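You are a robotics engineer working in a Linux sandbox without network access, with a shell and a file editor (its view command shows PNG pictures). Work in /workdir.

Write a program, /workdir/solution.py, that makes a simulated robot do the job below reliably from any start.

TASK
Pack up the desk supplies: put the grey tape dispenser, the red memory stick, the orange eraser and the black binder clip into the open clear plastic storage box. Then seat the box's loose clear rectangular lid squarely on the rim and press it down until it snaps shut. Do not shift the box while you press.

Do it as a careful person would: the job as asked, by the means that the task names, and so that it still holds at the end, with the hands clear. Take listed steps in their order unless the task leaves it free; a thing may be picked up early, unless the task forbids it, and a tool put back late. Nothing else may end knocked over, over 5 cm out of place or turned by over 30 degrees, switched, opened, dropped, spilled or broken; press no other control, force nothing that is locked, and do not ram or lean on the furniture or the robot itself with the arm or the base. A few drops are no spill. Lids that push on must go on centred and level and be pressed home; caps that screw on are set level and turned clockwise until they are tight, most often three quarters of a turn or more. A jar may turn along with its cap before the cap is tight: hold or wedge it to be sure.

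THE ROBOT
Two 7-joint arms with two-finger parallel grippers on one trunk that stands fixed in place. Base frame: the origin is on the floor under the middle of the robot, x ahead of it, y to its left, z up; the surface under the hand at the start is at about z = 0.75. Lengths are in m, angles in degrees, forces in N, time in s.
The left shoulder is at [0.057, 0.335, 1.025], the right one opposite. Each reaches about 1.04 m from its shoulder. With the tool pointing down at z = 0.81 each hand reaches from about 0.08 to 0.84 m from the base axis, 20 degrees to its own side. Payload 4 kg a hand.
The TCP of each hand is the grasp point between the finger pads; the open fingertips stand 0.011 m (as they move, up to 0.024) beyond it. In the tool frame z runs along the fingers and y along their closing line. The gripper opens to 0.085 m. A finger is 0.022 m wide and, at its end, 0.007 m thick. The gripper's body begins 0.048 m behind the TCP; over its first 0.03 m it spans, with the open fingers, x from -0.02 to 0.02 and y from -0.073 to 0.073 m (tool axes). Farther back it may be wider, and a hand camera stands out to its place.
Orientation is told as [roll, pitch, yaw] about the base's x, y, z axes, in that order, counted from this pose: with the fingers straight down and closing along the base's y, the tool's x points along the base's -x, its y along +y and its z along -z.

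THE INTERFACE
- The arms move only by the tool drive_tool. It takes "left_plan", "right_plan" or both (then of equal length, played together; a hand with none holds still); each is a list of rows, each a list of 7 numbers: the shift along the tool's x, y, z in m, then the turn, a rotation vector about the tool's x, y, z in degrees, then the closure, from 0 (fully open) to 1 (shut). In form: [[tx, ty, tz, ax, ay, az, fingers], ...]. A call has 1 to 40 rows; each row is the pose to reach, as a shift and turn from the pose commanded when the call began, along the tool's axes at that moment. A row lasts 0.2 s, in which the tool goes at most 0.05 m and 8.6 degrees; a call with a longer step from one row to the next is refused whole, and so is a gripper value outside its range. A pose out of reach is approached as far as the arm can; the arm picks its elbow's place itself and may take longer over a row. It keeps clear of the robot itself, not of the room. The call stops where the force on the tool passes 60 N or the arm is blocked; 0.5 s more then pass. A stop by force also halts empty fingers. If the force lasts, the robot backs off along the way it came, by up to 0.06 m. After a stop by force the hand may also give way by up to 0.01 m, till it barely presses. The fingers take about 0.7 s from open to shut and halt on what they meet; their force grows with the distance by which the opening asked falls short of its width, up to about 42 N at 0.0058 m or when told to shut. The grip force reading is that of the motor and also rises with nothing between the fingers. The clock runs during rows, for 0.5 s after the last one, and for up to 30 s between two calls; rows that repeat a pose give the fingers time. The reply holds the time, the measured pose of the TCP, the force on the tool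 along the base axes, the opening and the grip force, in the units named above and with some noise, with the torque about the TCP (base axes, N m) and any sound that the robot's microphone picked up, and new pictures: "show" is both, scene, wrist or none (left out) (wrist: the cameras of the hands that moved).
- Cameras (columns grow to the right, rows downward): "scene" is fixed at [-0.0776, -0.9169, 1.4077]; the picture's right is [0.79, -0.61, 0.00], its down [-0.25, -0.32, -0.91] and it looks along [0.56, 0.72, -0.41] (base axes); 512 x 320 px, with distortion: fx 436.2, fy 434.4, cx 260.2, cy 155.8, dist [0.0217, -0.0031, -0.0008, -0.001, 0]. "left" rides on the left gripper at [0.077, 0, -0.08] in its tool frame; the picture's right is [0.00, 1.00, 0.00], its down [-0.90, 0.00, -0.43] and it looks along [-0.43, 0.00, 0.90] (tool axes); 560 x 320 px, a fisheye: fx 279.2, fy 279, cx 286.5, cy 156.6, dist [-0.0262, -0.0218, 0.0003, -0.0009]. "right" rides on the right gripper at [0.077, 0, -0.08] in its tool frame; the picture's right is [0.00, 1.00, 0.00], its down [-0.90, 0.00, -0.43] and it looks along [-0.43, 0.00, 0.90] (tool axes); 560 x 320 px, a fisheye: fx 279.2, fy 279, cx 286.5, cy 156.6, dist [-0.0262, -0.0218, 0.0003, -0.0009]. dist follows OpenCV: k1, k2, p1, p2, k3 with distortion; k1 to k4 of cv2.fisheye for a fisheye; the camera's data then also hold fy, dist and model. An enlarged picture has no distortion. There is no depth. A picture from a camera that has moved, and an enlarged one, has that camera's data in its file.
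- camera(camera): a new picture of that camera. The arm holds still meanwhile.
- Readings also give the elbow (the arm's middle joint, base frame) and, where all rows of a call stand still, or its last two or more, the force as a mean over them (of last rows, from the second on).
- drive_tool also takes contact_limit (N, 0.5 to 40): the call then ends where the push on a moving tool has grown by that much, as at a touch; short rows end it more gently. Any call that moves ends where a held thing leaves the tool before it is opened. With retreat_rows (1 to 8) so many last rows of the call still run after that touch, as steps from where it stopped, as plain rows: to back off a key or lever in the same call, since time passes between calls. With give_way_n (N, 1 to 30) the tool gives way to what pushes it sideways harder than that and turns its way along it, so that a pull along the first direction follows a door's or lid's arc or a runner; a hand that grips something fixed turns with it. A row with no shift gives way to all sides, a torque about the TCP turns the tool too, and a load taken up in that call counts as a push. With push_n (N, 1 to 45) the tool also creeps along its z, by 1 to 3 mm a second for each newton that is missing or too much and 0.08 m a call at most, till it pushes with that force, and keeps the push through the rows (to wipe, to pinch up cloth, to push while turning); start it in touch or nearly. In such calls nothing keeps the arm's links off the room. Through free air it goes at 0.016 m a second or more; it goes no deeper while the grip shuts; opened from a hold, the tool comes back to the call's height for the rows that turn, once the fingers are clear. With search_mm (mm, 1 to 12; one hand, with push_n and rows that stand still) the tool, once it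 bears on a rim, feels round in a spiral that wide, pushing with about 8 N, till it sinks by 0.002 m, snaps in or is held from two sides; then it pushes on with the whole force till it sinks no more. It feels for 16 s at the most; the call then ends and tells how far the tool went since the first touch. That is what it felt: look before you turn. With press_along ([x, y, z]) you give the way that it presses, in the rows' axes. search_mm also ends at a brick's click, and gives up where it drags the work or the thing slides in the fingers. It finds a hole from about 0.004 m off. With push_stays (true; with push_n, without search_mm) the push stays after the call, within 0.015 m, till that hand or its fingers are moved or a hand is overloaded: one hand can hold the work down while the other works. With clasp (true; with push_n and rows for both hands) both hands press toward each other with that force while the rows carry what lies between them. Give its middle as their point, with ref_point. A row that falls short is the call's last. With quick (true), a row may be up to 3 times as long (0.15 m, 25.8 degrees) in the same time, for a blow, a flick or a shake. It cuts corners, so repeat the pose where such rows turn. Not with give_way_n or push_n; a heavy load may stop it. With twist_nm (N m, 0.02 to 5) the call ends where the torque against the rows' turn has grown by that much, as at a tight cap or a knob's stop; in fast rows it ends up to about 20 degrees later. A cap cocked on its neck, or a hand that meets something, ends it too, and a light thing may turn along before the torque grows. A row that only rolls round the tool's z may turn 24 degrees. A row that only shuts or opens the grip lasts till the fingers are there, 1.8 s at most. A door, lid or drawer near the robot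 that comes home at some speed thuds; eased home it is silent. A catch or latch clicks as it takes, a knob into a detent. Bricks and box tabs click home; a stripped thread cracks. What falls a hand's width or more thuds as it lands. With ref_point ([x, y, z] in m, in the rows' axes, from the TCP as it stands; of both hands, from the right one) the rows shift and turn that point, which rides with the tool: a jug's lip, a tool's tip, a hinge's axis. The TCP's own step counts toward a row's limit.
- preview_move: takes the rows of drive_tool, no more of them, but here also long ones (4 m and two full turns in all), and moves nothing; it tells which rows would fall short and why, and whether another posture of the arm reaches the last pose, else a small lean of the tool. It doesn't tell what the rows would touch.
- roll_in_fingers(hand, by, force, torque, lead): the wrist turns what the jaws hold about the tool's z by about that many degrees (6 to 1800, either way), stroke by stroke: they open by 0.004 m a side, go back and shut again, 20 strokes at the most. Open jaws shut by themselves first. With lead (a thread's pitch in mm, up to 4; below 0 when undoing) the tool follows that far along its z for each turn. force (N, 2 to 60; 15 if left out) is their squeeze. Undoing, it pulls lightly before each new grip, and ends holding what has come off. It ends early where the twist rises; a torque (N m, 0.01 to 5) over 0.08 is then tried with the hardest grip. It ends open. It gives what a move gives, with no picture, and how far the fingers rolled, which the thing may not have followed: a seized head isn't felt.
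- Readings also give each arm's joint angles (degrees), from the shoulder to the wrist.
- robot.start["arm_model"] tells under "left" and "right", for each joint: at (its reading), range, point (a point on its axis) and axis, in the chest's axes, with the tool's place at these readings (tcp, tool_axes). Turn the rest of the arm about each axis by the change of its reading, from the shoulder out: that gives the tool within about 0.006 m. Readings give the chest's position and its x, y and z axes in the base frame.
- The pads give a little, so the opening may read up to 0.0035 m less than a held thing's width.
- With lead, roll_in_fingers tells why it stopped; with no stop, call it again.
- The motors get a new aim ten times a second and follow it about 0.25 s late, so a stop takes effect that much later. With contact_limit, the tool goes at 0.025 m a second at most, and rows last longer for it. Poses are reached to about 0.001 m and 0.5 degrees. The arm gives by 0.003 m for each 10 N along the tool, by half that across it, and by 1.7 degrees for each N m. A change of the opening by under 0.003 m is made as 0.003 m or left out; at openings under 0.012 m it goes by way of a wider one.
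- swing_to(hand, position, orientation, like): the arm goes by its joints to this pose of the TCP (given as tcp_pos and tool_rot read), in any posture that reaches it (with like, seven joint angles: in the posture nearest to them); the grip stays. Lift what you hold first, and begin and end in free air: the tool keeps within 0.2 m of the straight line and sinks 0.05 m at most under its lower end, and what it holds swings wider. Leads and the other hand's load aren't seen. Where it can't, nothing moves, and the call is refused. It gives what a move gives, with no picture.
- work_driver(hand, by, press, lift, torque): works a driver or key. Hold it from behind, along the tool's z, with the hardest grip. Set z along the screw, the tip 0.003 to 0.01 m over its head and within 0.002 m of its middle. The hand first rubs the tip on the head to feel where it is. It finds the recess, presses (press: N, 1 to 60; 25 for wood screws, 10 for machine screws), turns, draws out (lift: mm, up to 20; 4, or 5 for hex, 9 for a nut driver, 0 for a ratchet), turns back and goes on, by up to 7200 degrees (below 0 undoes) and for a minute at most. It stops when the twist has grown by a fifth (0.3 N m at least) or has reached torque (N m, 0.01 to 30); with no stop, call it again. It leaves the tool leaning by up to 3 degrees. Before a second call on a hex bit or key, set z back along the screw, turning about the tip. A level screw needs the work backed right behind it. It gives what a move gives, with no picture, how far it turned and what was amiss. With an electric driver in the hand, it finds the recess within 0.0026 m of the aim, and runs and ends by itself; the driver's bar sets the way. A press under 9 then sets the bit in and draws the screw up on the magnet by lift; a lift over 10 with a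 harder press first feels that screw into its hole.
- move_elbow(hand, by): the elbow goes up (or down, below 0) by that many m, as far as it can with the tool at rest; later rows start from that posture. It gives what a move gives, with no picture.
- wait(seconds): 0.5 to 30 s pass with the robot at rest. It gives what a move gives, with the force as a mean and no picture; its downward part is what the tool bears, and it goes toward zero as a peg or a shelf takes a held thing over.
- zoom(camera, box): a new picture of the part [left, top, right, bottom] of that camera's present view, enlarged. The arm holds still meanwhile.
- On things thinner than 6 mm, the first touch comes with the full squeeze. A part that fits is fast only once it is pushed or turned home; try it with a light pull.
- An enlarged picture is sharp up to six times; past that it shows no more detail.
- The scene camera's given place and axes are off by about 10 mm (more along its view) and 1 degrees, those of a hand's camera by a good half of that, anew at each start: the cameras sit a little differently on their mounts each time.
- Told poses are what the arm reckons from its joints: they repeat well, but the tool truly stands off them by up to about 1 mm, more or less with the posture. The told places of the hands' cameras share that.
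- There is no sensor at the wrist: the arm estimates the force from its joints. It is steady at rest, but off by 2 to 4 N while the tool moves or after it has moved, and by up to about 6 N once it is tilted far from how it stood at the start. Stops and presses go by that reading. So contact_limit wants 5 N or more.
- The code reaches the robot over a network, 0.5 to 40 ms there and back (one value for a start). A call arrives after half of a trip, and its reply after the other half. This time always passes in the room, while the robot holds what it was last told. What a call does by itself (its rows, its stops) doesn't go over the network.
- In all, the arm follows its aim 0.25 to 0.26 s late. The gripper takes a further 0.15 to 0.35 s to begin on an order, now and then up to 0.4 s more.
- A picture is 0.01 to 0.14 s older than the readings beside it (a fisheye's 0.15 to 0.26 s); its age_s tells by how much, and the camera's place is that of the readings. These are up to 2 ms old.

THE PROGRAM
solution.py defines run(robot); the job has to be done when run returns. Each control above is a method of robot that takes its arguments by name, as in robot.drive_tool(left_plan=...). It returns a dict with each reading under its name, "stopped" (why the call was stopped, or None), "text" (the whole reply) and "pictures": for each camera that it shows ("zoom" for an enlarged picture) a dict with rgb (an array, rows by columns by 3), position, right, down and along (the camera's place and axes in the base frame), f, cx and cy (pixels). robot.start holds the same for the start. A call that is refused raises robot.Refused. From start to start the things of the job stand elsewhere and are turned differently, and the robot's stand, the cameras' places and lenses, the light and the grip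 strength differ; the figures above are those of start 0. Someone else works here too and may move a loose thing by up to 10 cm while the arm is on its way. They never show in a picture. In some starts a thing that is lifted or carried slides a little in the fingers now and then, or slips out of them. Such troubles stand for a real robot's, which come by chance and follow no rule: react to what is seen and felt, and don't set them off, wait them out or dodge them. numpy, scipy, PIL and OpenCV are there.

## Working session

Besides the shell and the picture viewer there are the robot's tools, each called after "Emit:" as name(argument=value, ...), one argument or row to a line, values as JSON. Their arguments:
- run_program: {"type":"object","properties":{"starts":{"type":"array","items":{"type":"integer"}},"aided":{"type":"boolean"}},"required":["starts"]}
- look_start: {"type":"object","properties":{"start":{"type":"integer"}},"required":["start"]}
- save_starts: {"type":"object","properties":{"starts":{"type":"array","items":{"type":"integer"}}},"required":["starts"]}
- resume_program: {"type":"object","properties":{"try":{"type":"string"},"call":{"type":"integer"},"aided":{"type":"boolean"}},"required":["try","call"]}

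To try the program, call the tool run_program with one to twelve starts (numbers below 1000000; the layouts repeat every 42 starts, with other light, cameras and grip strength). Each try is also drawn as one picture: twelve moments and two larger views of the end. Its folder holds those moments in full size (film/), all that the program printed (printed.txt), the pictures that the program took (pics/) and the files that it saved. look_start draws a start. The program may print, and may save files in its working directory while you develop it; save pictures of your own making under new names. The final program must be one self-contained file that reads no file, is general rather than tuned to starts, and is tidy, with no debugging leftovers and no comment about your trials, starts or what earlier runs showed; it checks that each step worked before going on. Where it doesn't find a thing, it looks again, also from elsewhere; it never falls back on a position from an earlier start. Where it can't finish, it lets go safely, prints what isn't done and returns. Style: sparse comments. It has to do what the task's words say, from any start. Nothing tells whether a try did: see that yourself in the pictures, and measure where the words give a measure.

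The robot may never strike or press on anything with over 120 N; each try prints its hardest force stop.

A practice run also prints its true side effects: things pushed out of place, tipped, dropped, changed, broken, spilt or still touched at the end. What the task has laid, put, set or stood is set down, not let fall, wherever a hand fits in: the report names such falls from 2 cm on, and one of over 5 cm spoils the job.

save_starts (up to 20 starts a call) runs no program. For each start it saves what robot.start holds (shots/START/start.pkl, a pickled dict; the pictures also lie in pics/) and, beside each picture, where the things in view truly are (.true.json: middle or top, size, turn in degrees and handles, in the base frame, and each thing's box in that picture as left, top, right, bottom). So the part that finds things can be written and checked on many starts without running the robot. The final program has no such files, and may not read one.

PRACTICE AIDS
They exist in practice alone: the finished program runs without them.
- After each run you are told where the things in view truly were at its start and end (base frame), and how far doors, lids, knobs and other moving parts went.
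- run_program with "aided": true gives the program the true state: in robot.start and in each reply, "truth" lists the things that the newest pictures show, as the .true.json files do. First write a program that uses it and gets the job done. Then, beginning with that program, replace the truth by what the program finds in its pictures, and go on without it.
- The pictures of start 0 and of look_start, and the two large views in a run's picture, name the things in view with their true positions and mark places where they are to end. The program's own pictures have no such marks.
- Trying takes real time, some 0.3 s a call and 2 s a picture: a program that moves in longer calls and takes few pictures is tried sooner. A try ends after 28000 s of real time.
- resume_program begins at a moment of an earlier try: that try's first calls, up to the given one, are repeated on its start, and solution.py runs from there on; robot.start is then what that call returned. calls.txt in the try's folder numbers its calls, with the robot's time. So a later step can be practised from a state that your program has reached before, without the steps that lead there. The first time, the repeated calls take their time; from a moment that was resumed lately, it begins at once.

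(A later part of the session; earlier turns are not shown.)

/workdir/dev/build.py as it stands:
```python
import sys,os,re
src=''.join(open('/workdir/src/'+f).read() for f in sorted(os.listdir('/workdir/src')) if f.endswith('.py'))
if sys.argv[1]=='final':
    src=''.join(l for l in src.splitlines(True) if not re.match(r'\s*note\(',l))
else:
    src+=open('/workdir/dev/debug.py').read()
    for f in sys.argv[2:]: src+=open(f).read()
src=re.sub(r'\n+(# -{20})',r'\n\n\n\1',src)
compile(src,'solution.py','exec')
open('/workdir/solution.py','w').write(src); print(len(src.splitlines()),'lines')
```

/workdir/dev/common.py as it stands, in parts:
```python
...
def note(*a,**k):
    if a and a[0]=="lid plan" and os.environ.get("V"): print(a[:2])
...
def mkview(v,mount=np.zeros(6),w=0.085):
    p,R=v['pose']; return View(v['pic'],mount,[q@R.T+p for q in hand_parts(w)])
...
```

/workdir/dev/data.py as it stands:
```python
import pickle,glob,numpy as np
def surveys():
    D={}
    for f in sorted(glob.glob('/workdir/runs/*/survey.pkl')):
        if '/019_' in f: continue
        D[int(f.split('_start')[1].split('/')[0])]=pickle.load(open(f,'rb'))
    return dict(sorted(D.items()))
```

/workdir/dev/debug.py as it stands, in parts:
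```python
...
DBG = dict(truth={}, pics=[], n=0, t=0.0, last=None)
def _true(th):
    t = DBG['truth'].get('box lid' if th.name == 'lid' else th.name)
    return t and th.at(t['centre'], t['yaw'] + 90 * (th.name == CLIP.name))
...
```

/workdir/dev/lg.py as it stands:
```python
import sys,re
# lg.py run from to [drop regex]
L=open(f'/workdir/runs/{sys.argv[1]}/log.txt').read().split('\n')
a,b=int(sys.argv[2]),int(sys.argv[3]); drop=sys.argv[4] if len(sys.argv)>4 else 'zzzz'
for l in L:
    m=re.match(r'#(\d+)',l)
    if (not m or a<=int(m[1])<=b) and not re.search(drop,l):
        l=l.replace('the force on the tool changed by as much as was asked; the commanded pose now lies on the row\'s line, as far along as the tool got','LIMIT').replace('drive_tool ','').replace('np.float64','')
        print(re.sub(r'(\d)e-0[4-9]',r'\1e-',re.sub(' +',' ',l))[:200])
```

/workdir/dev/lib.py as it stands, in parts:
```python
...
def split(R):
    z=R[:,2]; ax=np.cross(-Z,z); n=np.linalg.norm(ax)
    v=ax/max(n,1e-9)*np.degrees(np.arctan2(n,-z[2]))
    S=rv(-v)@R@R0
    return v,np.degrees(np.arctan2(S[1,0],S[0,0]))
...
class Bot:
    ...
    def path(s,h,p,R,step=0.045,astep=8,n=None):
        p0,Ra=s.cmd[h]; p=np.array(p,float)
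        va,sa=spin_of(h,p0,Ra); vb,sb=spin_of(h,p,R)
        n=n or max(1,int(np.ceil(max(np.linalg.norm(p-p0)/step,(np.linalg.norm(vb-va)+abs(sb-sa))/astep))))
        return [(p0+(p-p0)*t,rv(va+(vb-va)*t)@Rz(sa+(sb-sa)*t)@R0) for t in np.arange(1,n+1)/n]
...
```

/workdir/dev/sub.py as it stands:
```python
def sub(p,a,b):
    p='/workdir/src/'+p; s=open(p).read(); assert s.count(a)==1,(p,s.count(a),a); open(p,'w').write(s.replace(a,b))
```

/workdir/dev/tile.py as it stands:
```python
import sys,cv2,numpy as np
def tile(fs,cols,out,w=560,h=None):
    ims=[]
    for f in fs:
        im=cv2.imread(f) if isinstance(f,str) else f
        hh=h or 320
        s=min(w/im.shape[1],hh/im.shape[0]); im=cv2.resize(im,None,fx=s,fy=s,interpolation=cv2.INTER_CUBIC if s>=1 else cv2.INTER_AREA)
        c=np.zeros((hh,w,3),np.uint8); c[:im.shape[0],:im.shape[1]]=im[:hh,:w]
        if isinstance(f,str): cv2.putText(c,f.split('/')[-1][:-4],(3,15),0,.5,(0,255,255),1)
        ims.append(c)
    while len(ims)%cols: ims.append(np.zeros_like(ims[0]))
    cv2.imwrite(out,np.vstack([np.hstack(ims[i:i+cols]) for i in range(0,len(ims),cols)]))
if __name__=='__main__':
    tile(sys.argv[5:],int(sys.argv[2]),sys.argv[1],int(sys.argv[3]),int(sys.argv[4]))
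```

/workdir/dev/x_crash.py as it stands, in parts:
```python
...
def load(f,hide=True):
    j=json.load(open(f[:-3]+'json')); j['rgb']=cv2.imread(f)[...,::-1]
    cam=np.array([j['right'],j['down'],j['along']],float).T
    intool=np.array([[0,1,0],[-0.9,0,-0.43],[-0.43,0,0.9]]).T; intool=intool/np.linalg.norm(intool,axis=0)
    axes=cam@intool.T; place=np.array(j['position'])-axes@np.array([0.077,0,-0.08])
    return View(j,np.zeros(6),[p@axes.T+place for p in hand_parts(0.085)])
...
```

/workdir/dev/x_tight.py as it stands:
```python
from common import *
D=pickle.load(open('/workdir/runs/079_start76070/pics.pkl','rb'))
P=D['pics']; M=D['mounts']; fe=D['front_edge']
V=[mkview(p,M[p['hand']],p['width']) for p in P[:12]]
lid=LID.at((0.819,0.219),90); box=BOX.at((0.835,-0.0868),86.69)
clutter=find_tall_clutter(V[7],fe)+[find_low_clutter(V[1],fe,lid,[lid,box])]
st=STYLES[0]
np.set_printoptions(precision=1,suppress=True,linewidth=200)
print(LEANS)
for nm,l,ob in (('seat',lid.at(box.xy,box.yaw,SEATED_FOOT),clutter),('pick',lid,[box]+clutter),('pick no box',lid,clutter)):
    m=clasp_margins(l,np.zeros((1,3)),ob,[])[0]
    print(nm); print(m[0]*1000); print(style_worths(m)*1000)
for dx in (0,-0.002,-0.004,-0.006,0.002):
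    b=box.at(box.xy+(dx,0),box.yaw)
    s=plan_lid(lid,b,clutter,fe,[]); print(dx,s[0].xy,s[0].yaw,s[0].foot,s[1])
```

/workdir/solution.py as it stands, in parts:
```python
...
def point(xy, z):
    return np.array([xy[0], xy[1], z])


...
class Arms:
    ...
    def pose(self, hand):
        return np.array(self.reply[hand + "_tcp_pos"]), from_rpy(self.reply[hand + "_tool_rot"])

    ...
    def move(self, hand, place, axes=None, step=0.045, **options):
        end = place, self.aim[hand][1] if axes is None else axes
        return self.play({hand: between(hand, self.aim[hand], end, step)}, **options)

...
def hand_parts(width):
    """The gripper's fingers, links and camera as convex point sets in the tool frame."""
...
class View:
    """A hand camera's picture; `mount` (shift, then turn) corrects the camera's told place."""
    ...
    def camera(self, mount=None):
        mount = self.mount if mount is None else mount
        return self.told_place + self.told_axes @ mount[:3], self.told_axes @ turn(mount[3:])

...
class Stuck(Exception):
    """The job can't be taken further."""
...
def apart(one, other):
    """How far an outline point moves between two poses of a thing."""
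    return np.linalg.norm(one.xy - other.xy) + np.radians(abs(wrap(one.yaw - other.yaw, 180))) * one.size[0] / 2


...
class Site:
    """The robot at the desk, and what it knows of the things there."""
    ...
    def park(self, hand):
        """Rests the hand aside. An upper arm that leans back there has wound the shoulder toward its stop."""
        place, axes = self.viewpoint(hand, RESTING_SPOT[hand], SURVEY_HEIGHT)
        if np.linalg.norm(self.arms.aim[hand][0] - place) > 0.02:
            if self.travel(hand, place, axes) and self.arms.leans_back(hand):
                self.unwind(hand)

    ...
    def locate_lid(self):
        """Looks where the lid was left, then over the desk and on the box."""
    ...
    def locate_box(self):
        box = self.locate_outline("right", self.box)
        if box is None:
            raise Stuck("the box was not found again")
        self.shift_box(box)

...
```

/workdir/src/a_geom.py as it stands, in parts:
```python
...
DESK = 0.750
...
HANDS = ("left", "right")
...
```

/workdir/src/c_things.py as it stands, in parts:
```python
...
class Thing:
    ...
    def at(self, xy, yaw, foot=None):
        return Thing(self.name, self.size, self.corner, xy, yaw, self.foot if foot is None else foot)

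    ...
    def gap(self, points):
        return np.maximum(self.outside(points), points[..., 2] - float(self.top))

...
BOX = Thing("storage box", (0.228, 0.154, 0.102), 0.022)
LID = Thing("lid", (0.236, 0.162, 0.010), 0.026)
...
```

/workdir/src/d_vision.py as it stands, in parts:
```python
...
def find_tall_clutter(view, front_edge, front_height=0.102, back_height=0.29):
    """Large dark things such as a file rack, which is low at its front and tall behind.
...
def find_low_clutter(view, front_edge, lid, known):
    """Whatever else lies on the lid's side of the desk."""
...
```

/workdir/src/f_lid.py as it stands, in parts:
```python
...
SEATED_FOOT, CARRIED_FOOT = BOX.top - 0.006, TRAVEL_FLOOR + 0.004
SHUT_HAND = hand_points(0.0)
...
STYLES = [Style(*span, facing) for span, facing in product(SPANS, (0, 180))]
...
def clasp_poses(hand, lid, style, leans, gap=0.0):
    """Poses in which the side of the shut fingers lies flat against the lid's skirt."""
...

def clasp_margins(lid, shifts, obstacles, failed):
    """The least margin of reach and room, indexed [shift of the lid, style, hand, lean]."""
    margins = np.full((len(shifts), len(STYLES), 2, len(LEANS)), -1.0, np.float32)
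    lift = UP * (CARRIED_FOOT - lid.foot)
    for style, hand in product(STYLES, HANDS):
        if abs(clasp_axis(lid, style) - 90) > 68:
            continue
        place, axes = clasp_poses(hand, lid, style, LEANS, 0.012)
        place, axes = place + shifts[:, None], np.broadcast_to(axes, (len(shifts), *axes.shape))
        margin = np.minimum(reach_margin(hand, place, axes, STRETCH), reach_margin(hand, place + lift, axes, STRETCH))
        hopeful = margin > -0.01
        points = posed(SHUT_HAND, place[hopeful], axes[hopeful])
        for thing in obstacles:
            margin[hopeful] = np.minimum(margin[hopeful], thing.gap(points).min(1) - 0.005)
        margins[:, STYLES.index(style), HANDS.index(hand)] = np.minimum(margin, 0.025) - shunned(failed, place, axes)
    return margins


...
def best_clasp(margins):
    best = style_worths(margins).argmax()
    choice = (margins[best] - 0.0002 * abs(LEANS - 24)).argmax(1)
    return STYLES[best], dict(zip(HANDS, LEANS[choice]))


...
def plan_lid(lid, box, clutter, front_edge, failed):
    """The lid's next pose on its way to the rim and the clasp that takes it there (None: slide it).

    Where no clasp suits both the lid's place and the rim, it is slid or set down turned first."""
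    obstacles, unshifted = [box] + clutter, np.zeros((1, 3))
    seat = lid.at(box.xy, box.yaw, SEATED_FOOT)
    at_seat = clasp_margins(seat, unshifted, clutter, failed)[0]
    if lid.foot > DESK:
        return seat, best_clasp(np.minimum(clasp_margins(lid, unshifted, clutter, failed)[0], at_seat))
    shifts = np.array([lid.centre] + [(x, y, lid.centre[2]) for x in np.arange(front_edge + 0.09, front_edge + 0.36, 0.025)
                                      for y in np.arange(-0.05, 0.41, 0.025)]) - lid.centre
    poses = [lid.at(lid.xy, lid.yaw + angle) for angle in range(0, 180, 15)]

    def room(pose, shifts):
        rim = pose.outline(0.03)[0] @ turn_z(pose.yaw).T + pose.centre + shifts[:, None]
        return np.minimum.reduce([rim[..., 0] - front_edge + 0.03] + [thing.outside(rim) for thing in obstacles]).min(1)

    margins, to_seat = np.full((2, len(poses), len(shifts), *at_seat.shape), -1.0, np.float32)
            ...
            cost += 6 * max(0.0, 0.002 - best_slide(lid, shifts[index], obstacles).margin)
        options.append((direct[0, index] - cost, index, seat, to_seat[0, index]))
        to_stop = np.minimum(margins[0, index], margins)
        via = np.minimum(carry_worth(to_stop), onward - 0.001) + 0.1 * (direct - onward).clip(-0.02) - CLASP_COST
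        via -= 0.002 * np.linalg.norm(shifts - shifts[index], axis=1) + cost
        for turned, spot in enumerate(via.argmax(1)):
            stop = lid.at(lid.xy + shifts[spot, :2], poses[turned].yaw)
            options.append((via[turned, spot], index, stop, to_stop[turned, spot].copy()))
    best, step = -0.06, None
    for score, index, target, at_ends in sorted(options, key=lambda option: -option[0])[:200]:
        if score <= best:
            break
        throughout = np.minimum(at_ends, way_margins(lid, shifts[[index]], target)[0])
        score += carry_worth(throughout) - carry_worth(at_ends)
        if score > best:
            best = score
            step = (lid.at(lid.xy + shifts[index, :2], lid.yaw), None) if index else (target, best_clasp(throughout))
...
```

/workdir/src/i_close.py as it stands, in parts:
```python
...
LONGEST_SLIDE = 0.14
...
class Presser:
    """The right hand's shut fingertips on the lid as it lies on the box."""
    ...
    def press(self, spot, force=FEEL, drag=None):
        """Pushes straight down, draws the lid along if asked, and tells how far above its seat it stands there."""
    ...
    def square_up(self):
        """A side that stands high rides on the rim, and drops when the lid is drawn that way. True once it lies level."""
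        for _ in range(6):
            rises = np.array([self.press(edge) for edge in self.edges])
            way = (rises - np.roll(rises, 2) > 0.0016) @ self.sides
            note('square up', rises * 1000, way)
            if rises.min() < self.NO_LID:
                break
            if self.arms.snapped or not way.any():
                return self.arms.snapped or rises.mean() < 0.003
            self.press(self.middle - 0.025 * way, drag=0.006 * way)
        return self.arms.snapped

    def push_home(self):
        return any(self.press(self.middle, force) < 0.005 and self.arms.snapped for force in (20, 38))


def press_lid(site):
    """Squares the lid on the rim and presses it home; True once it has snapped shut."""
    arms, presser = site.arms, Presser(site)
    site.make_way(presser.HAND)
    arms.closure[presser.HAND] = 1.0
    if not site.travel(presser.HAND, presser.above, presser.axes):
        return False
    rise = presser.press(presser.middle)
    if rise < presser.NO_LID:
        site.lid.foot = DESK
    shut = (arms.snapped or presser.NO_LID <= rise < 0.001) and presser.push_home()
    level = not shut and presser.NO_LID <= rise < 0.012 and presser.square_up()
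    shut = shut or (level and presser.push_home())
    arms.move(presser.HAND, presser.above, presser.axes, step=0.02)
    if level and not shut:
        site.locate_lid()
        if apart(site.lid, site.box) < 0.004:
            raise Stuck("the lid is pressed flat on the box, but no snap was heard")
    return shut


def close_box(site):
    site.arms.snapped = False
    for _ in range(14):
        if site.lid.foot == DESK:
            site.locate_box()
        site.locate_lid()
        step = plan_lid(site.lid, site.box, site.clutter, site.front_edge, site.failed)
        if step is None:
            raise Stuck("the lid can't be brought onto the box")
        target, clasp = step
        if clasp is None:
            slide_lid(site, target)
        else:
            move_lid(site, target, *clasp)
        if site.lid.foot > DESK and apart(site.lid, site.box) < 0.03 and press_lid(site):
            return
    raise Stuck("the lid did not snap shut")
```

```bash
cd /workdir; nproc; cat > dev/x_lidplans.py <<'E'
from common import *
import re
from multiprocessing import Pool
def cases():
    out={}
    for d in sorted(glob.glob('/workdir/runs/0[3-9]*')):
        if not os.path.exists(d+'/pics.pkl') or not os.path.exists(d+'/log.txt'): continue
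        L=open(d+'/log.txt').read()
        l=re.search(r'calibrated left <lid ([-\d.]+),([-\d.]+),([-\d]+)',L); b=re.search(r'calibrated right <storag ([-\d.]+),([-\d.]+),([-\d]+)',L)
        if l and b and L.count('calibrated')==2: out[int(d.split('start')[1])%42]=(d,[float(x) for x in l.groups()],[float(x) for x in b.groups()])
    return out
def job(a):
    n,(d,l,b)=a
    D=pickle.load(open(d+'/pics.pkl','rb')); P=D['pics']; M=D['mounts']; fe=D['front_edge']
    V={i:mkview(P[i],M[P[i]['hand']],P[i]['width']) for i in (1,7)}
    lid=LID.at(l[:2],l[2]); box=BOX.at(b[:2],b[2])
    clutter=find_tall_clutter(V[7],fe)+[find_low_clutter(V[1],fe,lid,[lid,box])]
    s=f'{n:2d} '
    for k in range(7):
        step=plan_lid(lid,box,clutter,fe,[])
        if step is None: s+=' NONE'; break
        t,c=step
        if c is None:
            sh=t.xy-lid.xy; sh/=np.ceil(np.linalg.norm(sh)/LONGEST_SLIDE); lid=lid.at(lid.xy+sh,lid.yaw); s+=f' slide{np.linalg.norm(sh)*100:.0f}'
        else:
            gaps=[]
            for ll in ([lid] if t.foot>DESK else [lid,t]):
                for h in HANDS:
                    p,ax=clasp_poses(h,ll,c[0],c[1][h],0.012); gaps.append(box.gap(SHUT_HAND@ax.T+p).min())
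            s+=f' {"SEAT" if t.foot>DESK else "via"}({c[0].span},{c[0].facing},{c[1]["left"]:.0f},{c[1]["right"]:.0f}) gap {min(gaps)*1000:.0f}'
            lid=t
            if t.foot>DESK: break
    return s
if __name__=='__main__':
    with Pool(4) as p:
        for s in p.map(job,sorted(cases().items())): print(s)
E
cd dev; time OMP_NUM_THREADS=1 python x_lidplans.py > /tmp/lp_old.txt; cat /tmp/lp_old.txt
```

```text
2
 0  slide8 SEAT(0,0,21,30) gap 32
 1  slide2 via(0,0,24,42) gap 51 SEAT(90,180,24,27) gap 45
 2  slide8 via(0,0,24,42) gap 32 SEAT(0,0,42,42) gap 113
 3  slide4 SEAT(0,0,18,36) gap 33
 4  slide8 via(0,0,24,39) gap 28 SEAT(90,180,27,39) gap 40
 5  slide7 slide7 via(0,0,9,39) gap 36 SEAT(0,180,9,39) gap 45
 6  slide8 via(0,0,6,42) gap 22 slide13 SEAT(90,0,27,12) gap 133
 7  via(0,0,24,39) gap 17 SEAT(90,180,24,18) gap 30
 8  SEAT(0,0,27,42) gap 6
 9  slide3 via(0,0,24,42) gap 33 SEAT(90,180,39,27) gap 44
10  slide3 via(0,0,24,42) gap 60 SEAT(90,180,33,30) gap 44
11  via(0,0,21,39) gap 54 SEAT(90,180,27,30) gap 24
12  slide5 via(0,0,21,42) gap 28 SEAT(90,180,30,24) gap 30
13  slide12 SEAT(0,0,18,30) gap 36
14  slide11 via(0,0,18,24) gap 31 SEAT(90,180,24,30) gap 35
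15  slide4 via(0,0,27,39) gap 29 SEAT(0,0,42,24) gap 131
16  slide10 SEAT(0,0,18,21) gap 28
17  slide11 via(0,0,24,30) gap 18 SEAT(90,0,0,24) gap 20
18  slide7 slide7 via(0,0,0,24) gap 19 slide3 SEAT(90,0,24,6) gap 105
19  slide10 via(0,0,0,27) gap 29 SEAT(90,0,42,12) gap 185
21  via(0,0,21,33) gap 27 SEAT(90,180,24,21) gap 28
22  slide6 via(0,0,24,27) gap 22 SEAT(90,180,24,24) gap 30
23  slide6 SEAT(0,0,21,42) gap 32
24  via(0,0,18,39) gap 29 SEAT(90,180,27,27) gap 25
25  slide9 slide9 via(0,0,18,24) gap 16 slide7 slide7 SEAT(90,0,21,42) gap 33
26  slide8 slide8 SEAT(0,0,15,30) gap 32
27  slide10 SEAT(0,0,18,30) gap 32
28  slide7 via(0,0,18,27) gap 37 SEAT(90,180,24,24) gap 41
29  via(0,0,21,39) gap 20 SEAT(90,180,27,27) gap 25
30  via(0,180,24,33) gap 25 SEAT(90,0,12,21) gap 177
32  slide11 slide11 SEAT(0,0,15,30) gap 35
33  slide3 via(0,0,24,42) gap 36 SEAT(90,180,30,21) gap 26
34  slide9 via(0,0,21,39) gap 30 SEAT(90,180,27,33) gap 39
35  slide12 slide12 via(0,0,15,9) gap 24 slide8 SEAT(90,0,12,30) gap 27
36  SEAT(0,0,18,39) gap 30
38  slide10 via(0,0,0,30) gap 25 SEAT(90,0,36,18) gap 204
39  slide14 SEAT(0,0,6,27) gap 43
40  slide12 SEAT(0,0,21,24) gap 34
41  slide11 slide11 SEAT(34.7,180,33,24) gap 34
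real	2m11.357s
user	4m4.251s
sys	0m5.303s
```

```bash
cd /workdir; PYTHONPATH=dev python - <<'E'
from sub import sub
sub('f_lid.py','''def clasp_margins(lid, shifts, obstacles, failed):''','''def berth(thing, points):
    """The hands' room by a thing. The box gets more, since the lid is aimed at where it stood before the clasp."""
    room = thing.gap(points).min(1) - 0.005
    return room + 4 * np.minimum(room - 0.008, 0) if thing.name == BOX.name else room


def clasp_margins(lid, shifts, obstacles, failed):''')
sub('f_lid.py','''np.minimum(margin[hopeful], thing.gap(points).min(1) - 0.005)''','''np.minimum(margin[hopeful], berth(thing, points))''')
sub('f_lid.py','''    if lid.foot > DESK:
        return seat, best_clasp(np.minimum(clasp_margins(lid, unshifted, clutter, failed)[0], at_seat))
''','')
sub('f_lid.py','''    obstacles, unshifted = [box] + clutter, np.zeros((1, 3))
    seat = lid.at(box.xy, box.yaw, SEATED_FOOT)
    at_seat = clasp_margins(seat, unshifted, clutter, failed)[0]
''','''    obstacles, seat = [box] + clutter, lid.at(box.xy, box.yaw, SEATED_FOOT)
    at_seat = clasp_margins(seat, np.zeros((1, 3)), clutter, failed)[0]
''')
E
cd dev; V=1 python x_tight.py | tail -10
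```

```text
('lid plan', np.float64(-0.03854998492720874))
0 [0.7 0.2] 90.0 0.75 None
('lid plan', np.float64(-0.0242088055192306))
-0.002 [0.8 0.2] 90.0 0.75 None
('lid plan', np.float64(-0.023136665235193095))
-0.004 [0.7 0.2] 90.0 0.75 None
('lid plan', np.float64(-0.02097819943997415))
-0.006 [0.7 0.2] 90.0 0.75 None
('lid plan', np.float64(-0.040393580677993535))
0.002 [0.8 0.2] 90.0 0.75 None
```

```bash
cd /workdir; PYTHONPATH=dev python - <<'E'
from sub import sub
sub('f_lid.py','best, step = -0.06, None','best, step = -0.085, None')
sub('i_close.py','''        """A side that stands high rides on the rim, and drops when the lid is drawn that way. True once it lies level."""
        for _ in range(6):
''','''        """A side that stands high rides on the rim, and drops when the lid is drawn that way. True once it lies level.

        If the opposite side is the higher one afterwards, the skirt may be inside the box, and drawing on would sink it."""
        drawn = np.zeros(4, bool)
        for _ in range(4):
''')
sub('i_close.py','''            way = (rises - np.roll(rises, 2) > 0.0016) @ self.sides
            note('square up', rises * 1000, way)
            if rises.min() < self.NO_LID:
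                break
            if self.arms.snapped or not way.any():
                return self.arms.snapped or rises.mean() < 0.003
            self.press(self.middle - 0.025 * way, drag=0.006 * way)
''','''            high = rises - np.roll(rises, 2) > 0.0016
            note('square up', rises * 1000, high)
            if rises.min() < self.NO_LID or (high & np.roll(drawn, 2)).any():
                break
            if self.arms.snapped or not high.any():
                return self.arms.snapped or rises.mean() < 0.003
            way, drawn = high @ self.sides, drawn | high
            self.press(self.middle - 0.025 * way, drag=0.006 * way)
''')
sub('i_close.py','''    level = not shut and presser.NO_LID <= rise < 0.012 and presser.square_up()
    shut = shut or (level and presser.push_home())
    arms.move(presser.HAND, presser.above, presser.axes, step=0.02)
    if level and not shut:
        site.locate_lid()
        if apart(site.lid, site.box) < 0.004:
            raise Stuck("the lid is pressed flat on the box, but no snap was heard")
    return shut
''','''    shut = shut or (presser.NO_LID <= rise < 0.012 and presser.square_up() and presser.push_home())
    arms.move(presser.HAND, presser.above, presser.axes, step=0.02)
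    return shut
''')
sub('i_close.py','''def close_box(site):
    site.arms.snapped = False
    for _ in range(14):
        if site.lid.foot == DESK:
            site.locate_box()
        site.locate_lid()
        step = plan_lid(site.lid, site.box, site.clutter, site.front_edge, site.failed)
        if step is None:
            raise Stuck("the lid can't be brought onto the box")
        target, clasp = step
        if clasp is None:
''','''def close_box(site):
    """A lid that doesn't snap goes back to the desk, so that the box can be seen anew."""
    site.arms.snapped, way_back = False, None
    for _ in range(14):
        if site.lid.foot == DESK:
            site.locate_box()
        site.locate_lid()
        on_desk = site.lid.foot == DESK
        step = plan_lid(site.lid, site.box, site.clutter, site.front_edge, site.failed) if on_desk else way_back
        if step is None:
            raise Stuck("the lid can't be brought onto the box")
        target, clasp = step
        if on_desk:
            way_back = clasp and (site.lid, clasp)
        if clasp is None:
''')
E
cat > dev/x_back.py <<'E'

def _run(robot):
    import sys
    site = Site(robot); arms = site.arms
    D = pickle.load(open('/workdir/runs/079_start76070/pics.pkl', 'rb')); P = D['pics']
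    site.mounts, site.front_edge = D['mounts'], D['front_edge']
    def mk(v):
        p, R = v['pose']; return View(v['pic'], site.mounts[v['hand']], [q @ R.T + p for q in hand_parts(v['width'])])
    rest = LID.at((0.819, 0.219), 90); site.box = BOX.at((0.830, -0.0855), 87.5)
    site.clutter = find_tall_clutter(mk(P[7]), site.front_edge) + [find_low_clutter(mk(P[1]), site.front_edge, rest, [rest, site.box])]
    robot.r.camera(camera='scene'); robot.wait(seconds=0.5)
    site.lid = LID.at(site.box.xy, site.box.yaw, SEATED_FOOT)
    arms.closure['right'] = 1.0
    p = Presser(site)
    arms.move('right', point(arms.pose('right')[0], p.above[2]), step=0.01)
    note('start', _true(LID), _true(BOX), DBG['truth']['box lid'])
    shut = press_lid(site)
    note('first press', shut, DBG['truth']['box lid'])
    if not shut:
        src = open(__file__).read() if '__file__' in globals() else None
        globals()['WAY_BACK'] = (rest, (STYLES[0], {'left': 27.0, 'right': 42.0}))
        close_box(site)
    for hand in HANDS:
        site.park(hand)
E
python dev/build.py dev dev/x_back.py; sed -i 's/site.arms.snapped, way_back = False, None/site.arms.snapped, way_back = False, WAY_BACK/; /src = open(__file__)/d' solution.py; grep -n WAY_BACK solution.py
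```

```text
1799 lines
1672:    site.arms.snapped, way_back = False, WAY_BACK
1795:        globals()['WAY_BACK'] = (rest, (STYLES[0], {'left': 27.0, 'right': 42.0}))
```

```bash
cd /workdir; python - <<'E'
s=open('solution.py').read()
s=s.replace("drawn = np.zeros(4, bool)","drawn = np.array([0,'WAY_BACK' not in globals(),0,0], bool)")
open('solution.py','w').write(s)
E
```

```text
(no output)
```

Emit:
resume_program(
  try="078_start76070",
  call=163,
  aided=true,
)

```text
start 76070: the program ran to its end; ended at 644 s after 112 calls; force stops 0; side effects: none; picture: runs/083_start76070/film.png
truly, at the start (base frame, m): tape dispenser middle [0.542, -0.356, 0.786], turned -161.0 degrees; storage box middle [0.833, -0.086, 0.801], turned 86.0 degrees; memory stick middle [0.539, 0.275, 0.755], turned -128.0 degrees; eraser middle [0.651, -0.04, 0.756], turned -168.0 degrees; binder clip middle [0.558, 0.179, 0.758], turned -3.0 degrees
truly, at the end (base frame, m): tape dispenser middle [0.863, -0.109, 0.79], turned 86.0 degrees; storage box middle [0.834, -0.085, 0.801], turned 87.0 degrees; memory stick middle [0.816, -0.001, 0.759], turned 165.0 degrees; eraser middle [0.803, -0.086, 0.76], turned 173.0 degrees; binder clip middle [0.807, -0.031, 0.762], turned 79.0 degrees; clear report folder cover flap middle [0.643, -0.676, 0.754], turned to -0.0 degrees (shut 0.0, open 180.0); report folder middle [0.643, -0.677, 0.753], turned 90.0 degrees; display headset middle [0.795, 0.584, 0.792], turned -60.0 degrees; display book cover flap middle [0.666, -0.813, 0.768], turned to -0.0 degrees (shut 0.0, open 180.0); display book middle [0.668, -0.812, 0.764], turned -162.0 degrees
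truly, parts that move: stapler arm turns from -22 (shut) to 0 (open) degrees: -22 at the start, -22 to -22 on the way, -22 at the end; clip box lid turns from 0 (shut) to 150 (open) degrees: -0 at the start, -0 to -0 on the way, -0 at the end; clear report folder cover flap turns from 0 (shut) to 180 (open) degrees: -0 at the start, -0 to -0 on the way, -0 at the end; display book cover flap turns from 0 (shut) to 180 (open) degrees: -0 at the start, -0 to -0 on the way, -0 at the end; left cable flap turns from 0 (shut) to 100 (open) degrees: -0 at the start, -0 to -0 on the way, -0 at the end
calls 111 pics 8 cpu 7
```

```bash
cd /workdir; python dev/lg.py 083_start76070 0 999 'WRIST|PREVIEW|LIMIT|stopped in row|pressed 5' | head -70
```

```text
#2 t386 start <lid 0.836,-0.084,-93 err 0.0,0.0,0.0> <storag 0.829,-0.085,87 err 0.0,0.0,0.0> {'name': 'box lid', 'centre': [0.836, -0.084, 0.85], 'size': [0.236, 0.162, 0.01], 'yaw': -93.0, 'tilt': 0
#8 t398 pressed 20 [0.00197 0.000816 -0.00219] [-5.3 -1.7 18.8] False
#11 t400 TRUE tape dispenser [0.861, -0.108, 0.79] 86 tilt 0 [0.754, 0.826]
#11 t400 TRUE storage box [0.832, -0.084, 0.801] 87 tilt 0 [0.75, 0.852]
#11 t400 TRUE binder clip [0.805, -0.029, 0.762] 79 tilt 0 [0.754, 0.771]
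#11 t400 TRUE box lid [0.843, -0.083, 0.85] -93 tilt 0 [0.844, 0.855]
#11 t406 pressed 38 [0.00507 0.00142 -0.00169] [-1 -0.3 3.3] False
#12 t407 SAYS stops so far: 1 (r [0.832 -0.0854 0.896] [1.2 0.5 -0.8] [11 55 -15 58 21 33 -12])
#13 t411 SAYS stops so far: 1 (r [0.83 -0.0111 0.895] [0.9 -1.1 -0.4] [19 60 -13 46 20 43 -15])
#15 t414 SAYS stops so far: 1 (r [0.83 -0.0118 0.899] [1.4 0.2 0.3] [19 60 -13 45 20 43 -15])
#16 t418 SAYS stops so far: 1 (r [0.775 -0.0846 0.896] [0.1 1.3 -0.7] [13 49 -13 70 20 30 -15])
#18 t422 SAYS stops so far: 1 (r [0.775 -0.0845 0.898] [0.9 0 -0.1] [13 48 -12 71 20 29 -16])
#19 t426 SAYS stops so far: 1 (r [0.822 -0.162 0.895] [1.4 0.3 0.2] [3 53 -18 64 18 33 -5])
#21 t430 SAYS stops so far: 1 (r [0.823 -0.162 0.899] [1.1 -0.1 -0.5] [3 53 -18 63 18 33 -4])
#22 t434 SAYS stops so far: 1 (r [0.876 -0.0892 0.896] [0.3 0 0.4] [12 64 -16 37 18 47 -5])
#24 t438 SAYS stops so far: 1 (r [0.876 -0.0892 0.898] [0.1 0.1 -1.3] [12 64 -16 37 17 48 -4])
#24 t438 square up [-1.49 -2.69 -2.99 -0.192] [0 0 0 1]
#25 t439 SAYS stops so far: 1 (r [0.825 -0.0875 0.911] [1.5 0.6 -0.4] [12 54 -14 56 18 38 -10])
#25 t439 first press False {'name': 'box lid', 'centre': [0.844, -0.083, 0.85], 'size': [0.236, 0.162, 0.01], 'yaw': -93.0, 'tilt': 2, 'foot_top_z': [0.841, 0.859]}
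#26 t441 SAYS stops so far: 1 (r [0.795 -0.0969 1.02] [0.1 0 -0.3] [12 51 -16 39 15 66 -5])
#28 t442 SAYS stops so far: 1 (r [0.8 -0.0992 1.02] [0.5 -0.4 0] [12 49 -16 44 15 59 -6])
#29 t442 outline right <lid 0.841,-0.086,87 err -3.3,-3.3,-0.0> 0.6364
#30 t446 SAYS stops so far: 1 (r [0.539 -0.566 1.11] [2.3 0.8 -1.3] [-31 13 -5 86 1 56 -0])
#31 t450 SAYS stops so far: 1 (l [0.842 0.055 0.907] [-0.2 0.3 0.9] [27 65 21 29 -12 61 -106])
#32 t454 SAYS stops so far: 1 (r [0.821 -0.226 0.906] [0.6 -1 -1.4] [7 47 -8 78 50 20 34])
#33 t456 SAYS stops so far: 1 (l [0.842 0.0552 0.872] [0.1 1.3 1] [28 66 20 33 -12 56 -106]) (r [0.821 -0.226 0.869] [1 -0.6 -0.3] [10 50 -4 79 52 16 30])
#34 t458 SAYS stops so far: 1 (l [0.842 0.0438 0.873] [1.1 6.9 1.7] [28 68 21 30 -11 58 -108]) (r [0.822 -0.213 0.869] [1.3 -3 -0.4] [11 50 -3 78 51 17 29])
#34 t458 clasp 0.0083 [1.1 6.9 1.7] [1.3 -3 -0.4] <lid 0.841,-0.086,87 err -3.3,-1.3,-0.0>
#36 t458 TRUE box lid [0.844, -0.086, 0.884] -93 tilt 17 [0.854, 0.915]
#36 t460 SAYS stops so far: 1 (l [0.841 0.0426 0.906] [0.4 4.3 0.2] [28 67 21 26 -11 63 -108]) (r [0.823 -0.214 0.904] [1.9 -4.1 -2] [8 48 -8 76 49 22 34])
#36 t460 clasp 0.0083 [0.4 4.3 0.2] [1.9 -4.1 -2] <lid 0.841,-0.086,87 err -3.3,-0.3,-0.0>
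#37 t460 TRUE box lid [0.823, 0.219, 0.885] -90 tilt 17 [0.854, 0.916]
#37 t465 SAYS stops so far: 1 (l [0.813 0.348 0.907] [0.9 3.4 0.9] [4 50 13 63 -16 42 -79]) (r [0.808 0.0906 0.905] [1.4 -5.3 -0.7] [36 65 -9 38 44 50 32])
#37 t465 clasp 0.0080 [0.9 3.4 0.9] [1.4 -5.3 -0.7] <lid 0.819,0.219,90 err -4.0,0.0,0.0>
#38 t465 TRUE box lid [0.822, 0.22, 0.765] -90 tilt 6 [0.75, 0.781]
#38 t471 SAYS stops so far: 1 (l [0.813 0.348 0.788] [-0.4 4.9 2.6] [3 58 10 68 -18 28 -76]) (r [0.807 0.0912 0.786] [-0.4 -4.6 0.4] [37 73 -3 42 47 39 22])
#38 t471 clasp 0.0079 [-0.4 4.9 2.6] [-0.4 -4.6 0.4] <lid 0.819,0.219,90 err -3.0,-1.0,0.0>
#39 t471 TRUE box lid [0.823, 0.22, 0.755] -90 tilt 0 [0.75, 0.76]
#39 t473 SAYS stops so far: 1 (l [0.813 0.348 0.776] [0.2 5 1.9] [3 59 10 68 -18 26 -76]) (r [0.808 0.0914 0.775] [1.1 -4.7 1.9] [37 74 -5 42 49 39 20])
#39 t473 clasp 0.0080 [0.2 5 1.9] [1.1 -4.7 1.9] <lid 0.819,0.219,90 err -4.0,-1.0,0.0>
#40 t474 SAYS stops so far: 1 (l [0.814 0.361 0.776] [-0.2 -0.2 1.7] [1 59 8 68 -18 27 -74]) (r [0.806 0.078 0.772] [1.1 -1.3 -0.6] [36 72 -4 46 50 36 19])
#41 t476 SAYS stops so far: 1 (l [0.812 0.36 0.908] [1.1 0.8 0.9] [3 50 13 63 -17 42 -77]) (r [0.806 0.0769 0.905] [2.2 -0.1 -0.7] [34 63 -9 42 45 47 30])
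#42 t479 SAYS stops so far: 1 (l [0.539 0.565 1.11] [0.3 -0.8 1] [-26 12 0 87 -1 55 1])
#43 t482 SAYS stops so far: 1 (r [0.797 -0.0962 1.02] [0.8 0.1 -1.1] [13 52 -16 38 14 66 -5])
#44 t482 outline right <storag 0.834,-0.085,87 err 0.8,0.6,0.4> 0.8208
#45 t486 SAYS stops so far: 1 (r [0.539 -0.566 1.1] [0.8 0.8 -0.6] [-31 13 -6 87 1 55 0])
#46 t490 SAYS stops so far: 1 (l [0.784 0.225 0.923] [-0.1 2 0.6] [4 47 -8 64 9 44 -5])
#47 t490 outline left <lid 0.821,0.220,90 err -1.4,-0.3,-0.5> 0.8273
#47 t490 lid plan -0.0223 ([0.749 0.175] 89.52 0.7500 None)
#47 t490 slide left 0.0279 [0 18 171]
#48 t494 SAYS stops so far: 1 (l [0.827 0.218 0.891] [0.7 -0.4 0.2] [6 62 -8 36 7 64 -2])
#49 t494 moved? <lid 0.821,0.219,89 err -1.0,-0.5,-0.5> 0.7636 0.7818 0.0005
#50 t499 SAYS stops so far: 1 (l [0.827 0.219 0.785] [1.3 0.5 0.9] [6 67 -7 44 8 51 -3])
#51 t501 SAYS stops so far: 1 (l [0.828 0.219 0.773] [-0.9 1.3 5.7] [6 68 -7 45 8 50 -3])
#51 t501 touch [0.000612 0.000339 -0.000726] [-0.9 1.3 5.7]
#52 t502 SAYS stops so far: 1 (l [0.829 0.219 0.774] [-1.9 0.9 4.5] [6 68 -7 44 8 50 -3])
#53 t502 TRUE box lid [0.753, 0.176, 0.755] -90 tilt 0 [0.75, 0.76]
#53 t504 SAYS stops so far: 1 (l [0.757 0.176 0.774] [3 1.7 4] [11 59 -5 65 9 38 -10])
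#54 t505 SAYS stops so far: 1 (l [0.757 0.176 0.891] [-1 1.1 0.1] [10 51 -7 59 9 53 -9])
#55 t508 SAYS stops so far: 1 (l [0.538 0.563 1.11] [1 1.4 0.5] [-23 12 4 87 -1 55 2])
#56 t512 SAYS stops so far: 1 (r [0.801 -0.0964 1.02] [0.6 0 -0.7] [13 53 -16 36 15 67 -5])
#57 t512 outline right <storag 0.834,-0.085,87 err 1.3,0.5,0.3> 0.8113
#58 t516 SAYS stops so far: 1 (r [0.539 -0.565 1.1] [2.1 0.7 0.1] [-31 13 -6 87 2 55 -1])
#59 t519 SAYS stops so far: 1 (l [0.716 0.184 0.926] [0.8 1.1 -0.6] [8 39 -7 79 8 37 -5])
#60 t519 outline left <lid 0.751,0.176,90 err -1.8,-0.2,-0.4> 0.8273
#60 t519 lid plan -0.0186 ([0.834 -0.0855] 87.31 0.8460 ((-34.7 0.2720 0.0220 0) {'left': (42.0), 'right': (24.0)}))
#61 t525 SAYS stops so far: 1 (l [0.833 0.313 0.905] [-0.4 0.4 0.8] [-18 54 -19 65 -26 34 -26])
#62 t529 SAYS stops so far: 1 (r [0.655 0.0487 0.908] [1.8 -0.6 -0.3] [36 60 -21 42 42 80 1])
#63 t529 moved? <lid 0.750,0.176,90 err -2.7,0.4,-0.4> 0.3364 0.3636 0.0011
#64 t535 SAYS stops so far: 1 (l [0.831 0.313 0.773] [1.9 2 2.4] [-21 66 -24 68 -27 22 -16]) (r [0.655 0.0489 0.777] [0.7 0.3 0] [36 68 -17 48 44 67 -6])Exception ignored on flushing sys.stdout:
BrokenPipeError: [Errno 32] Broken pipe
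```

```bash
cd /workdir; python dev/lg.py 083_start76070 64 999 'WRIST|PREVIEW|LIMIT|stopped in row|stops so far'; grep -n "stop" runs/083_start76070/log.txt | sed -n 1,6p | cut -c1-330
```

```text
#65 t537 clasp 0.0093 [4.5 6.1 0.3] [-2.9 -6.8 1.6] <lid 0.751,0.176,90 err -1.8,-1.2,-0.4>
#67 t537 TRUE box lid [0.753, 0.178, 0.886] -90 tilt 1 [0.88, 0.892]
#67 t540 clasp 0.0095 [3.2 7.4 -1.2] [-3 -5.9 -0.6] <lid 0.751,0.176,90 err -1.8,-2.2,-0.4>
#68 t540 TRUE box lid [0.836, -0.085, 0.887] -92 tilt 0 [0.881, 0.893]
#68 t545 clasp 0.0096 [3.7 6.6 1.2] [-3 -4 -0.3] <lid 0.834,-0.085,87 err -1.7,-0.5,-0.7>
#69 t545 TRUE box lid [0.836, -0.085, 0.864] -92 tilt 0 [0.858, 0.87]
#69 t546 clasp 0.0097 [4.2 7.7 0.6] [-1.6 -4.4 0.2] <lid 0.834,-0.085,87 err -1.7,-0.5,-0.7>
#70 t546 TRUE box lid [0.837, -0.085, 0.857] -92 tilt 1 [0.85, 0.863]
#70 t549 clasp 0.0099 [2.8 6.5 2.1] [-3.2 -4.5 4.7] <lid 0.834,-0.085,87 err -2.7,-0.5,-0.7>
#71 t549 TRUE box lid [0.836, -0.086, 0.853] -93 tilt 3 [0.844, 0.862]
#76 t562 pressed 5 [0.000574 0.000386 0.00221] [1.1 0 1.2] False
#79 t569 pressed 5 [-0.00014 -0.000132 0.00231] [0.4 -1 0.8] False
#82 t576 pressed 5 [-0.000181 0.000443 0.00441] [0.8 -0.4 0.5] False
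#85 t584 pressed 5 [0.000188 -0.000596 0.00231] [1 0.1 0.8] False
#88 t592 pressed 5 [-0.000371 0.000129 -0.000192] [1.2 -0.7 1.7] False
#89 t592 square up [2.31 4.41 2.31 -0.192] [0 1 0 0]
#91 t597 pressed 5 [0.000601 5.74e- 0.00111] [-0.1 -1.3 1.8] False
#93 t598 TRUE box lid [0.835, -0.085, 0.854] -93 tilt 2 [0.845, 0.862]
#93 t600 slid [-0.0049 0 0.0004] [2.7 -0.3 6.3]
#94 t600 TRUE box lid [0.832, -0.086, 0.851] -93 tilt 0 [0.846, 0.856]
#96 t608 pressed 5 [-0.00084 -3.16e- 0.000108] [1.1 0.2 1.7] False
#99 t616 pressed 5 [-0.000281 -0.000557 0.000108] [0.5 -0.7 0.9] True
#102 t623 pressed 5 [-1.22e- 3.68e- -0.000192] [0.5 -0.3 2.8] True
#105 t631 pressed 5 [-0.000671 0.000229 8.16e-] [0.7 -0.6 1.6] True
#106 t632 square up [0.108 0.108 -0.192 0.00816] [0 0 0 0]
#108 t639 pressed 20 [0.00107 8.6e- 8.16e-] [0.3 0.5 2.1] True
#999 t0 FINAL box lid [0.834, -0.086, 0.851] -93.0 0 [0.846, 0.856]
#999 t0 FINAL storage box [0.834, -0.085, 0.801] 87.0 0 [0.75, 0.852]

8:#11 t406    SAYS drive_tool stops so far: 1 | stopped in row 28 (right hand): the arm was blocked; the commanded pose is now the measured one (r [0.831 -0.0853 0.881] [-1 -0.3 3.3] [11 56 -15 59 21 31 -12])
10:#12 t407    SAYS drive_tool stops so far: 1 (r [0.832 -0.0854 0.896] [1.2 0.5 -0.8] [11 55 -15 58 21 33 -12])
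11:#13 t411    SAYS drive_tool stops so far: 1 (r [0.83 -0.0111 0.895] [0.9 -1.1 -0.4] [19 60 -13 46 20 43 -15])
12:#14 t413    SAYS drive_tool stops so far: 1 | stopped in row 11 (right hand): the force on the tool changed by as much as was asked; the commanded pose now lies on the row's line, as far along as the tool got (r [0.831 -0.0114 0.881] [0.6 -0.4 1] [19 61 -12 46 20 41 -16])
14:#15 t414    SAYS drive_tool stops so far: 1 (r [0.83 -0.0118 0.899] [1.4 0.2 0.3] [19 60 -13 45 20 43 -15])
15:#16 t418    SAYS drive_tool stops so far: 1 (r [0.775 -0.0846 0.896] [0.1 1.3 -0.7] [13 49 -13 70 20 30 -15])
```

```bash
cd /workdir; python - <<'E'
import glob,re,numpy as np
rows=[];seated=[];first=[]
for d in sorted(glob.glob('runs/0[4-8]*')):
    try: T=open(d+'/log.txt').read()
    except: continue
    b=re.findall(r'outline right <storag ([-\d.]+),([-\d.]+),\S+ err ([-\d.]+),([-\d.]+),([-\d.]+)>',T)
    l=re.findall(r'outline (left|right) <lid ([-\d.]+),([-\d.]+),\S+ err ([-\d.]+),([-\d.]+),([-\d.]+)>',T)
    for m in re.finditer(r'pressed 5 \[\S+ \S+ (\S+)\] \[.*\] True',T): seated.append(float(m[1])*1000)
    sq=re.findall(r'square up \[(.*?)\]',T)
    if sq: first.append((d[5:],[round(float(x),1) for x in sq[0].split()]))
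    if b and l and 'calibrated' in T:
        b=np.array(b[-1],float); h=l[-1][0]; l=np.array(l[-1][1:],float)
        rows.append((*b[2:],*l[2:],b[0],h=='left'))
R=np.array(rows); np.set_printoptions(precision=2,suppress=True,linewidth=160)
print(len(R),'mean',R.mean(0),'std',R.std(0))
off=R[:,:3]-R[:,3:6]; print('offset mean',off.mean(0),'std',off.std(0)); print(np.sort(np.hypot(off[:,0],off[:,1]))[-12:])
print('corr with box x',np.corrcoef(R[:,6],R[:,0])[0,1])
print('seated',len(seated),np.percentile(seated,[0,5,50,95,100]))
print(np.array([f[1] for f in first]).min(1)); print(np.array([f[1] for f in first]).max(1))
E
```

```text
67 mean [ 0.29 -0.18  0.12  0.13  0.24  0.02  0.76  0.99] std [0.85 0.73 0.34 0.88 0.88 0.29 0.07 0.12]
offset mean [ 0.16 -0.42  0.11] std [1.09 1.03 0.42]
[2.21 2.22 2.24 2.33 2.33 2.34 2.38 2.46 2.5  2.51 2.69 3.76]
corr with box x 0.007616264023435245
seated 125 [-1.79 -1.26 -0.09  1.04  4.71]
[-0.2 -0.4  1.9  2.9 -0.1  1.4  3.4  1.4  2.6  0.5  2.8  2.9  0.4 -0.3  0.6  2.1  0.1  1.7  0.2  0.8 -0.1  1.1  1.4 -0.2  0.1  3.1  4.   1.   3.  -0.1 -3. ]
[ 4.9  4.2  5.2  5.6  4.5  6.5  7.   4.8  5.5  4.5  5.7  5.6  4.8  2.4  5.6  5.5  4.5  5.2  4.4  5.7  4.7  4.5  4.6  3.4  0.6  6.1  6.9  4.3  5.8  4.6 -0.2]
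```

```bash
cd /workdir; python - <<'E'
import glob,re,numpy as np
out=[]
for d in sorted(glob.glob('runs/0[3-8]*')):
    try: T=open(d+'/log.txt').read()
    except: continue
    P=re.findall(r'pressed (\d+) \[\S+ \S+ (\S+)\] \[.*\] (True|False)',T)
    if P: out.append((d[5:],[(int(a),round(float(b)*1000,1),c[0]) for a,b,c in P]))
print(len(out), sum(p[0][2]=='T' for _,p in out))
for d,p in out:
    if p[0][2]=='F' and p[0][1]<1.5: print(d,p[:7])
print([ (d,[x[1] for x in p if x[2]=='T']) for d,p in out if any(x[2]=='T' and x[0]==5 and x[1]<-1 for x in p)])
E
```

```text
111 17
035_start10 [(5, 0.5, 'F'), (20, 0.4, 'T')]
035_start5 [(5, -1.1, 'F'), (20, -1.3, 'T')]
036_start15 [(5, 0.7, 'F'), (20, 0.7, 'T')]
036_start16 [(5, -0.6, 'F'), (20, -0.4, 'T')]
036_start18 [(5, -0.0, 'F'), (20, -0.2, 'T')]
037_start19 [(5, 0.1, 'F'), (20, 0.1, 'T')]
037_start22 [(5, 0.0, 'F'), (20, -0.1, 'T')]
037_start23 [(5, -0.1, 'F'), (20, -0.1, 'T')]
037_start24 [(5, 0.2, 'F'), (20, -0.2, 'T')]
037_start27 [(5, -0.2, 'F'), (20, 0.0, 'T')]
037_start28 [(5, -0.6, 'F'), (20, -0.8, 'T')]
038_start42 [(5, 1.3, 'F'), (5, 1.7, 'T'), (5, 1.4, 'T'), (5, 1.5, 'T'), (5, 1.4, 'T'), (20, 1.6, 'T')]
038_start44 [(5, 0.1, 'F'), (20, -0.0, 'T')]
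038_start49 [(5, -0.3, 'F'), (20, -0.5, 'T')]
038_start51 [(5, -0.1, 'F'), (20, 0.1, 'T')]
038_start52 [(5, -0.4, 'F'), (20, -0.5, 'T')]
039_start60 [(5, 0.1, 'F'), (20, -0.1, 'T')]
039_start63 [(5, 0.2, 'F'), (20, 0.3, 'T')]
039_start64 [(5, 0.9, 'F'), (20, 0.6, 'T')]
042_start30 [(5, -0.3, 'F'), (20, -0.4, 'T')]
043_start103 [(5, 0.2, 'F'), (20, -0.2, 'T')]
046_start114 [(5, 0.4, 'F'), (20, 0.4, 'T')]
046_start71 [(5, 0.0, 'F'), (20, 0.1, 'T')]
046_start83 [(5, -0.3, 'F'), (20, -0.4, 'T')]
047_start117 [(5, 0.2, 'F'), (20, 0.1, 'T')]
047_start119 [(5, -0.5, 'F'), (20, -0.5, 'T')]
047_start120 [(5, 0.6, 'F'), (20, 0.3, 'T')]
053_start153 [(5, 0.1, 'F'), (20, 0.3, 'T')]
053_start178 [(5, -0.6, 'F'), (20, -0.5, 'T')]
054_start195 [(5, -0.1, 'F'), (20, 0.0, 'T')]
054_start229 [(5, -0.3, 'F'), (20, -0.1, 'T')]
060_start798291 [(5, 0.0, 'F'), (20, -0.1, 'T')]
064_start231 [(5, -0.3, 'F'), (20, -0.2, 'T')]
064_start242 [(5, 0.2, 'F'), (20, 0.5, 'T')]
064_start271 [(5, 0.5, 'F'), (20, 0.4, 'T')]
066_start798291 [(5, -7.1, 'F'), (5, 0.1, 'F'), (20, 0.1, 'T')]
083_start76070 [(5, -1.6, 'F'), (20, -2.2, 'F'), (38, -1.7, 'F'), (5, -1.5, 'F'), (5, -2.7, 'F'), (5, -3.0, 'F'), (5, -0.2, 'F')]
[('038_start45', [-1.7, -1.8, -1.7, -1.8, -1.7]), ('046_start74', [-1.3, -1.3, -1.4, -1.4, -1.4]), ('047_start118', [-1.1, -1.2]), ('063_start230', [-1.0, -1.2, -1.1, -1.4]), ('064_start218', [-1.8, -1.7, -1.8, -1.8, -1.6])]
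```

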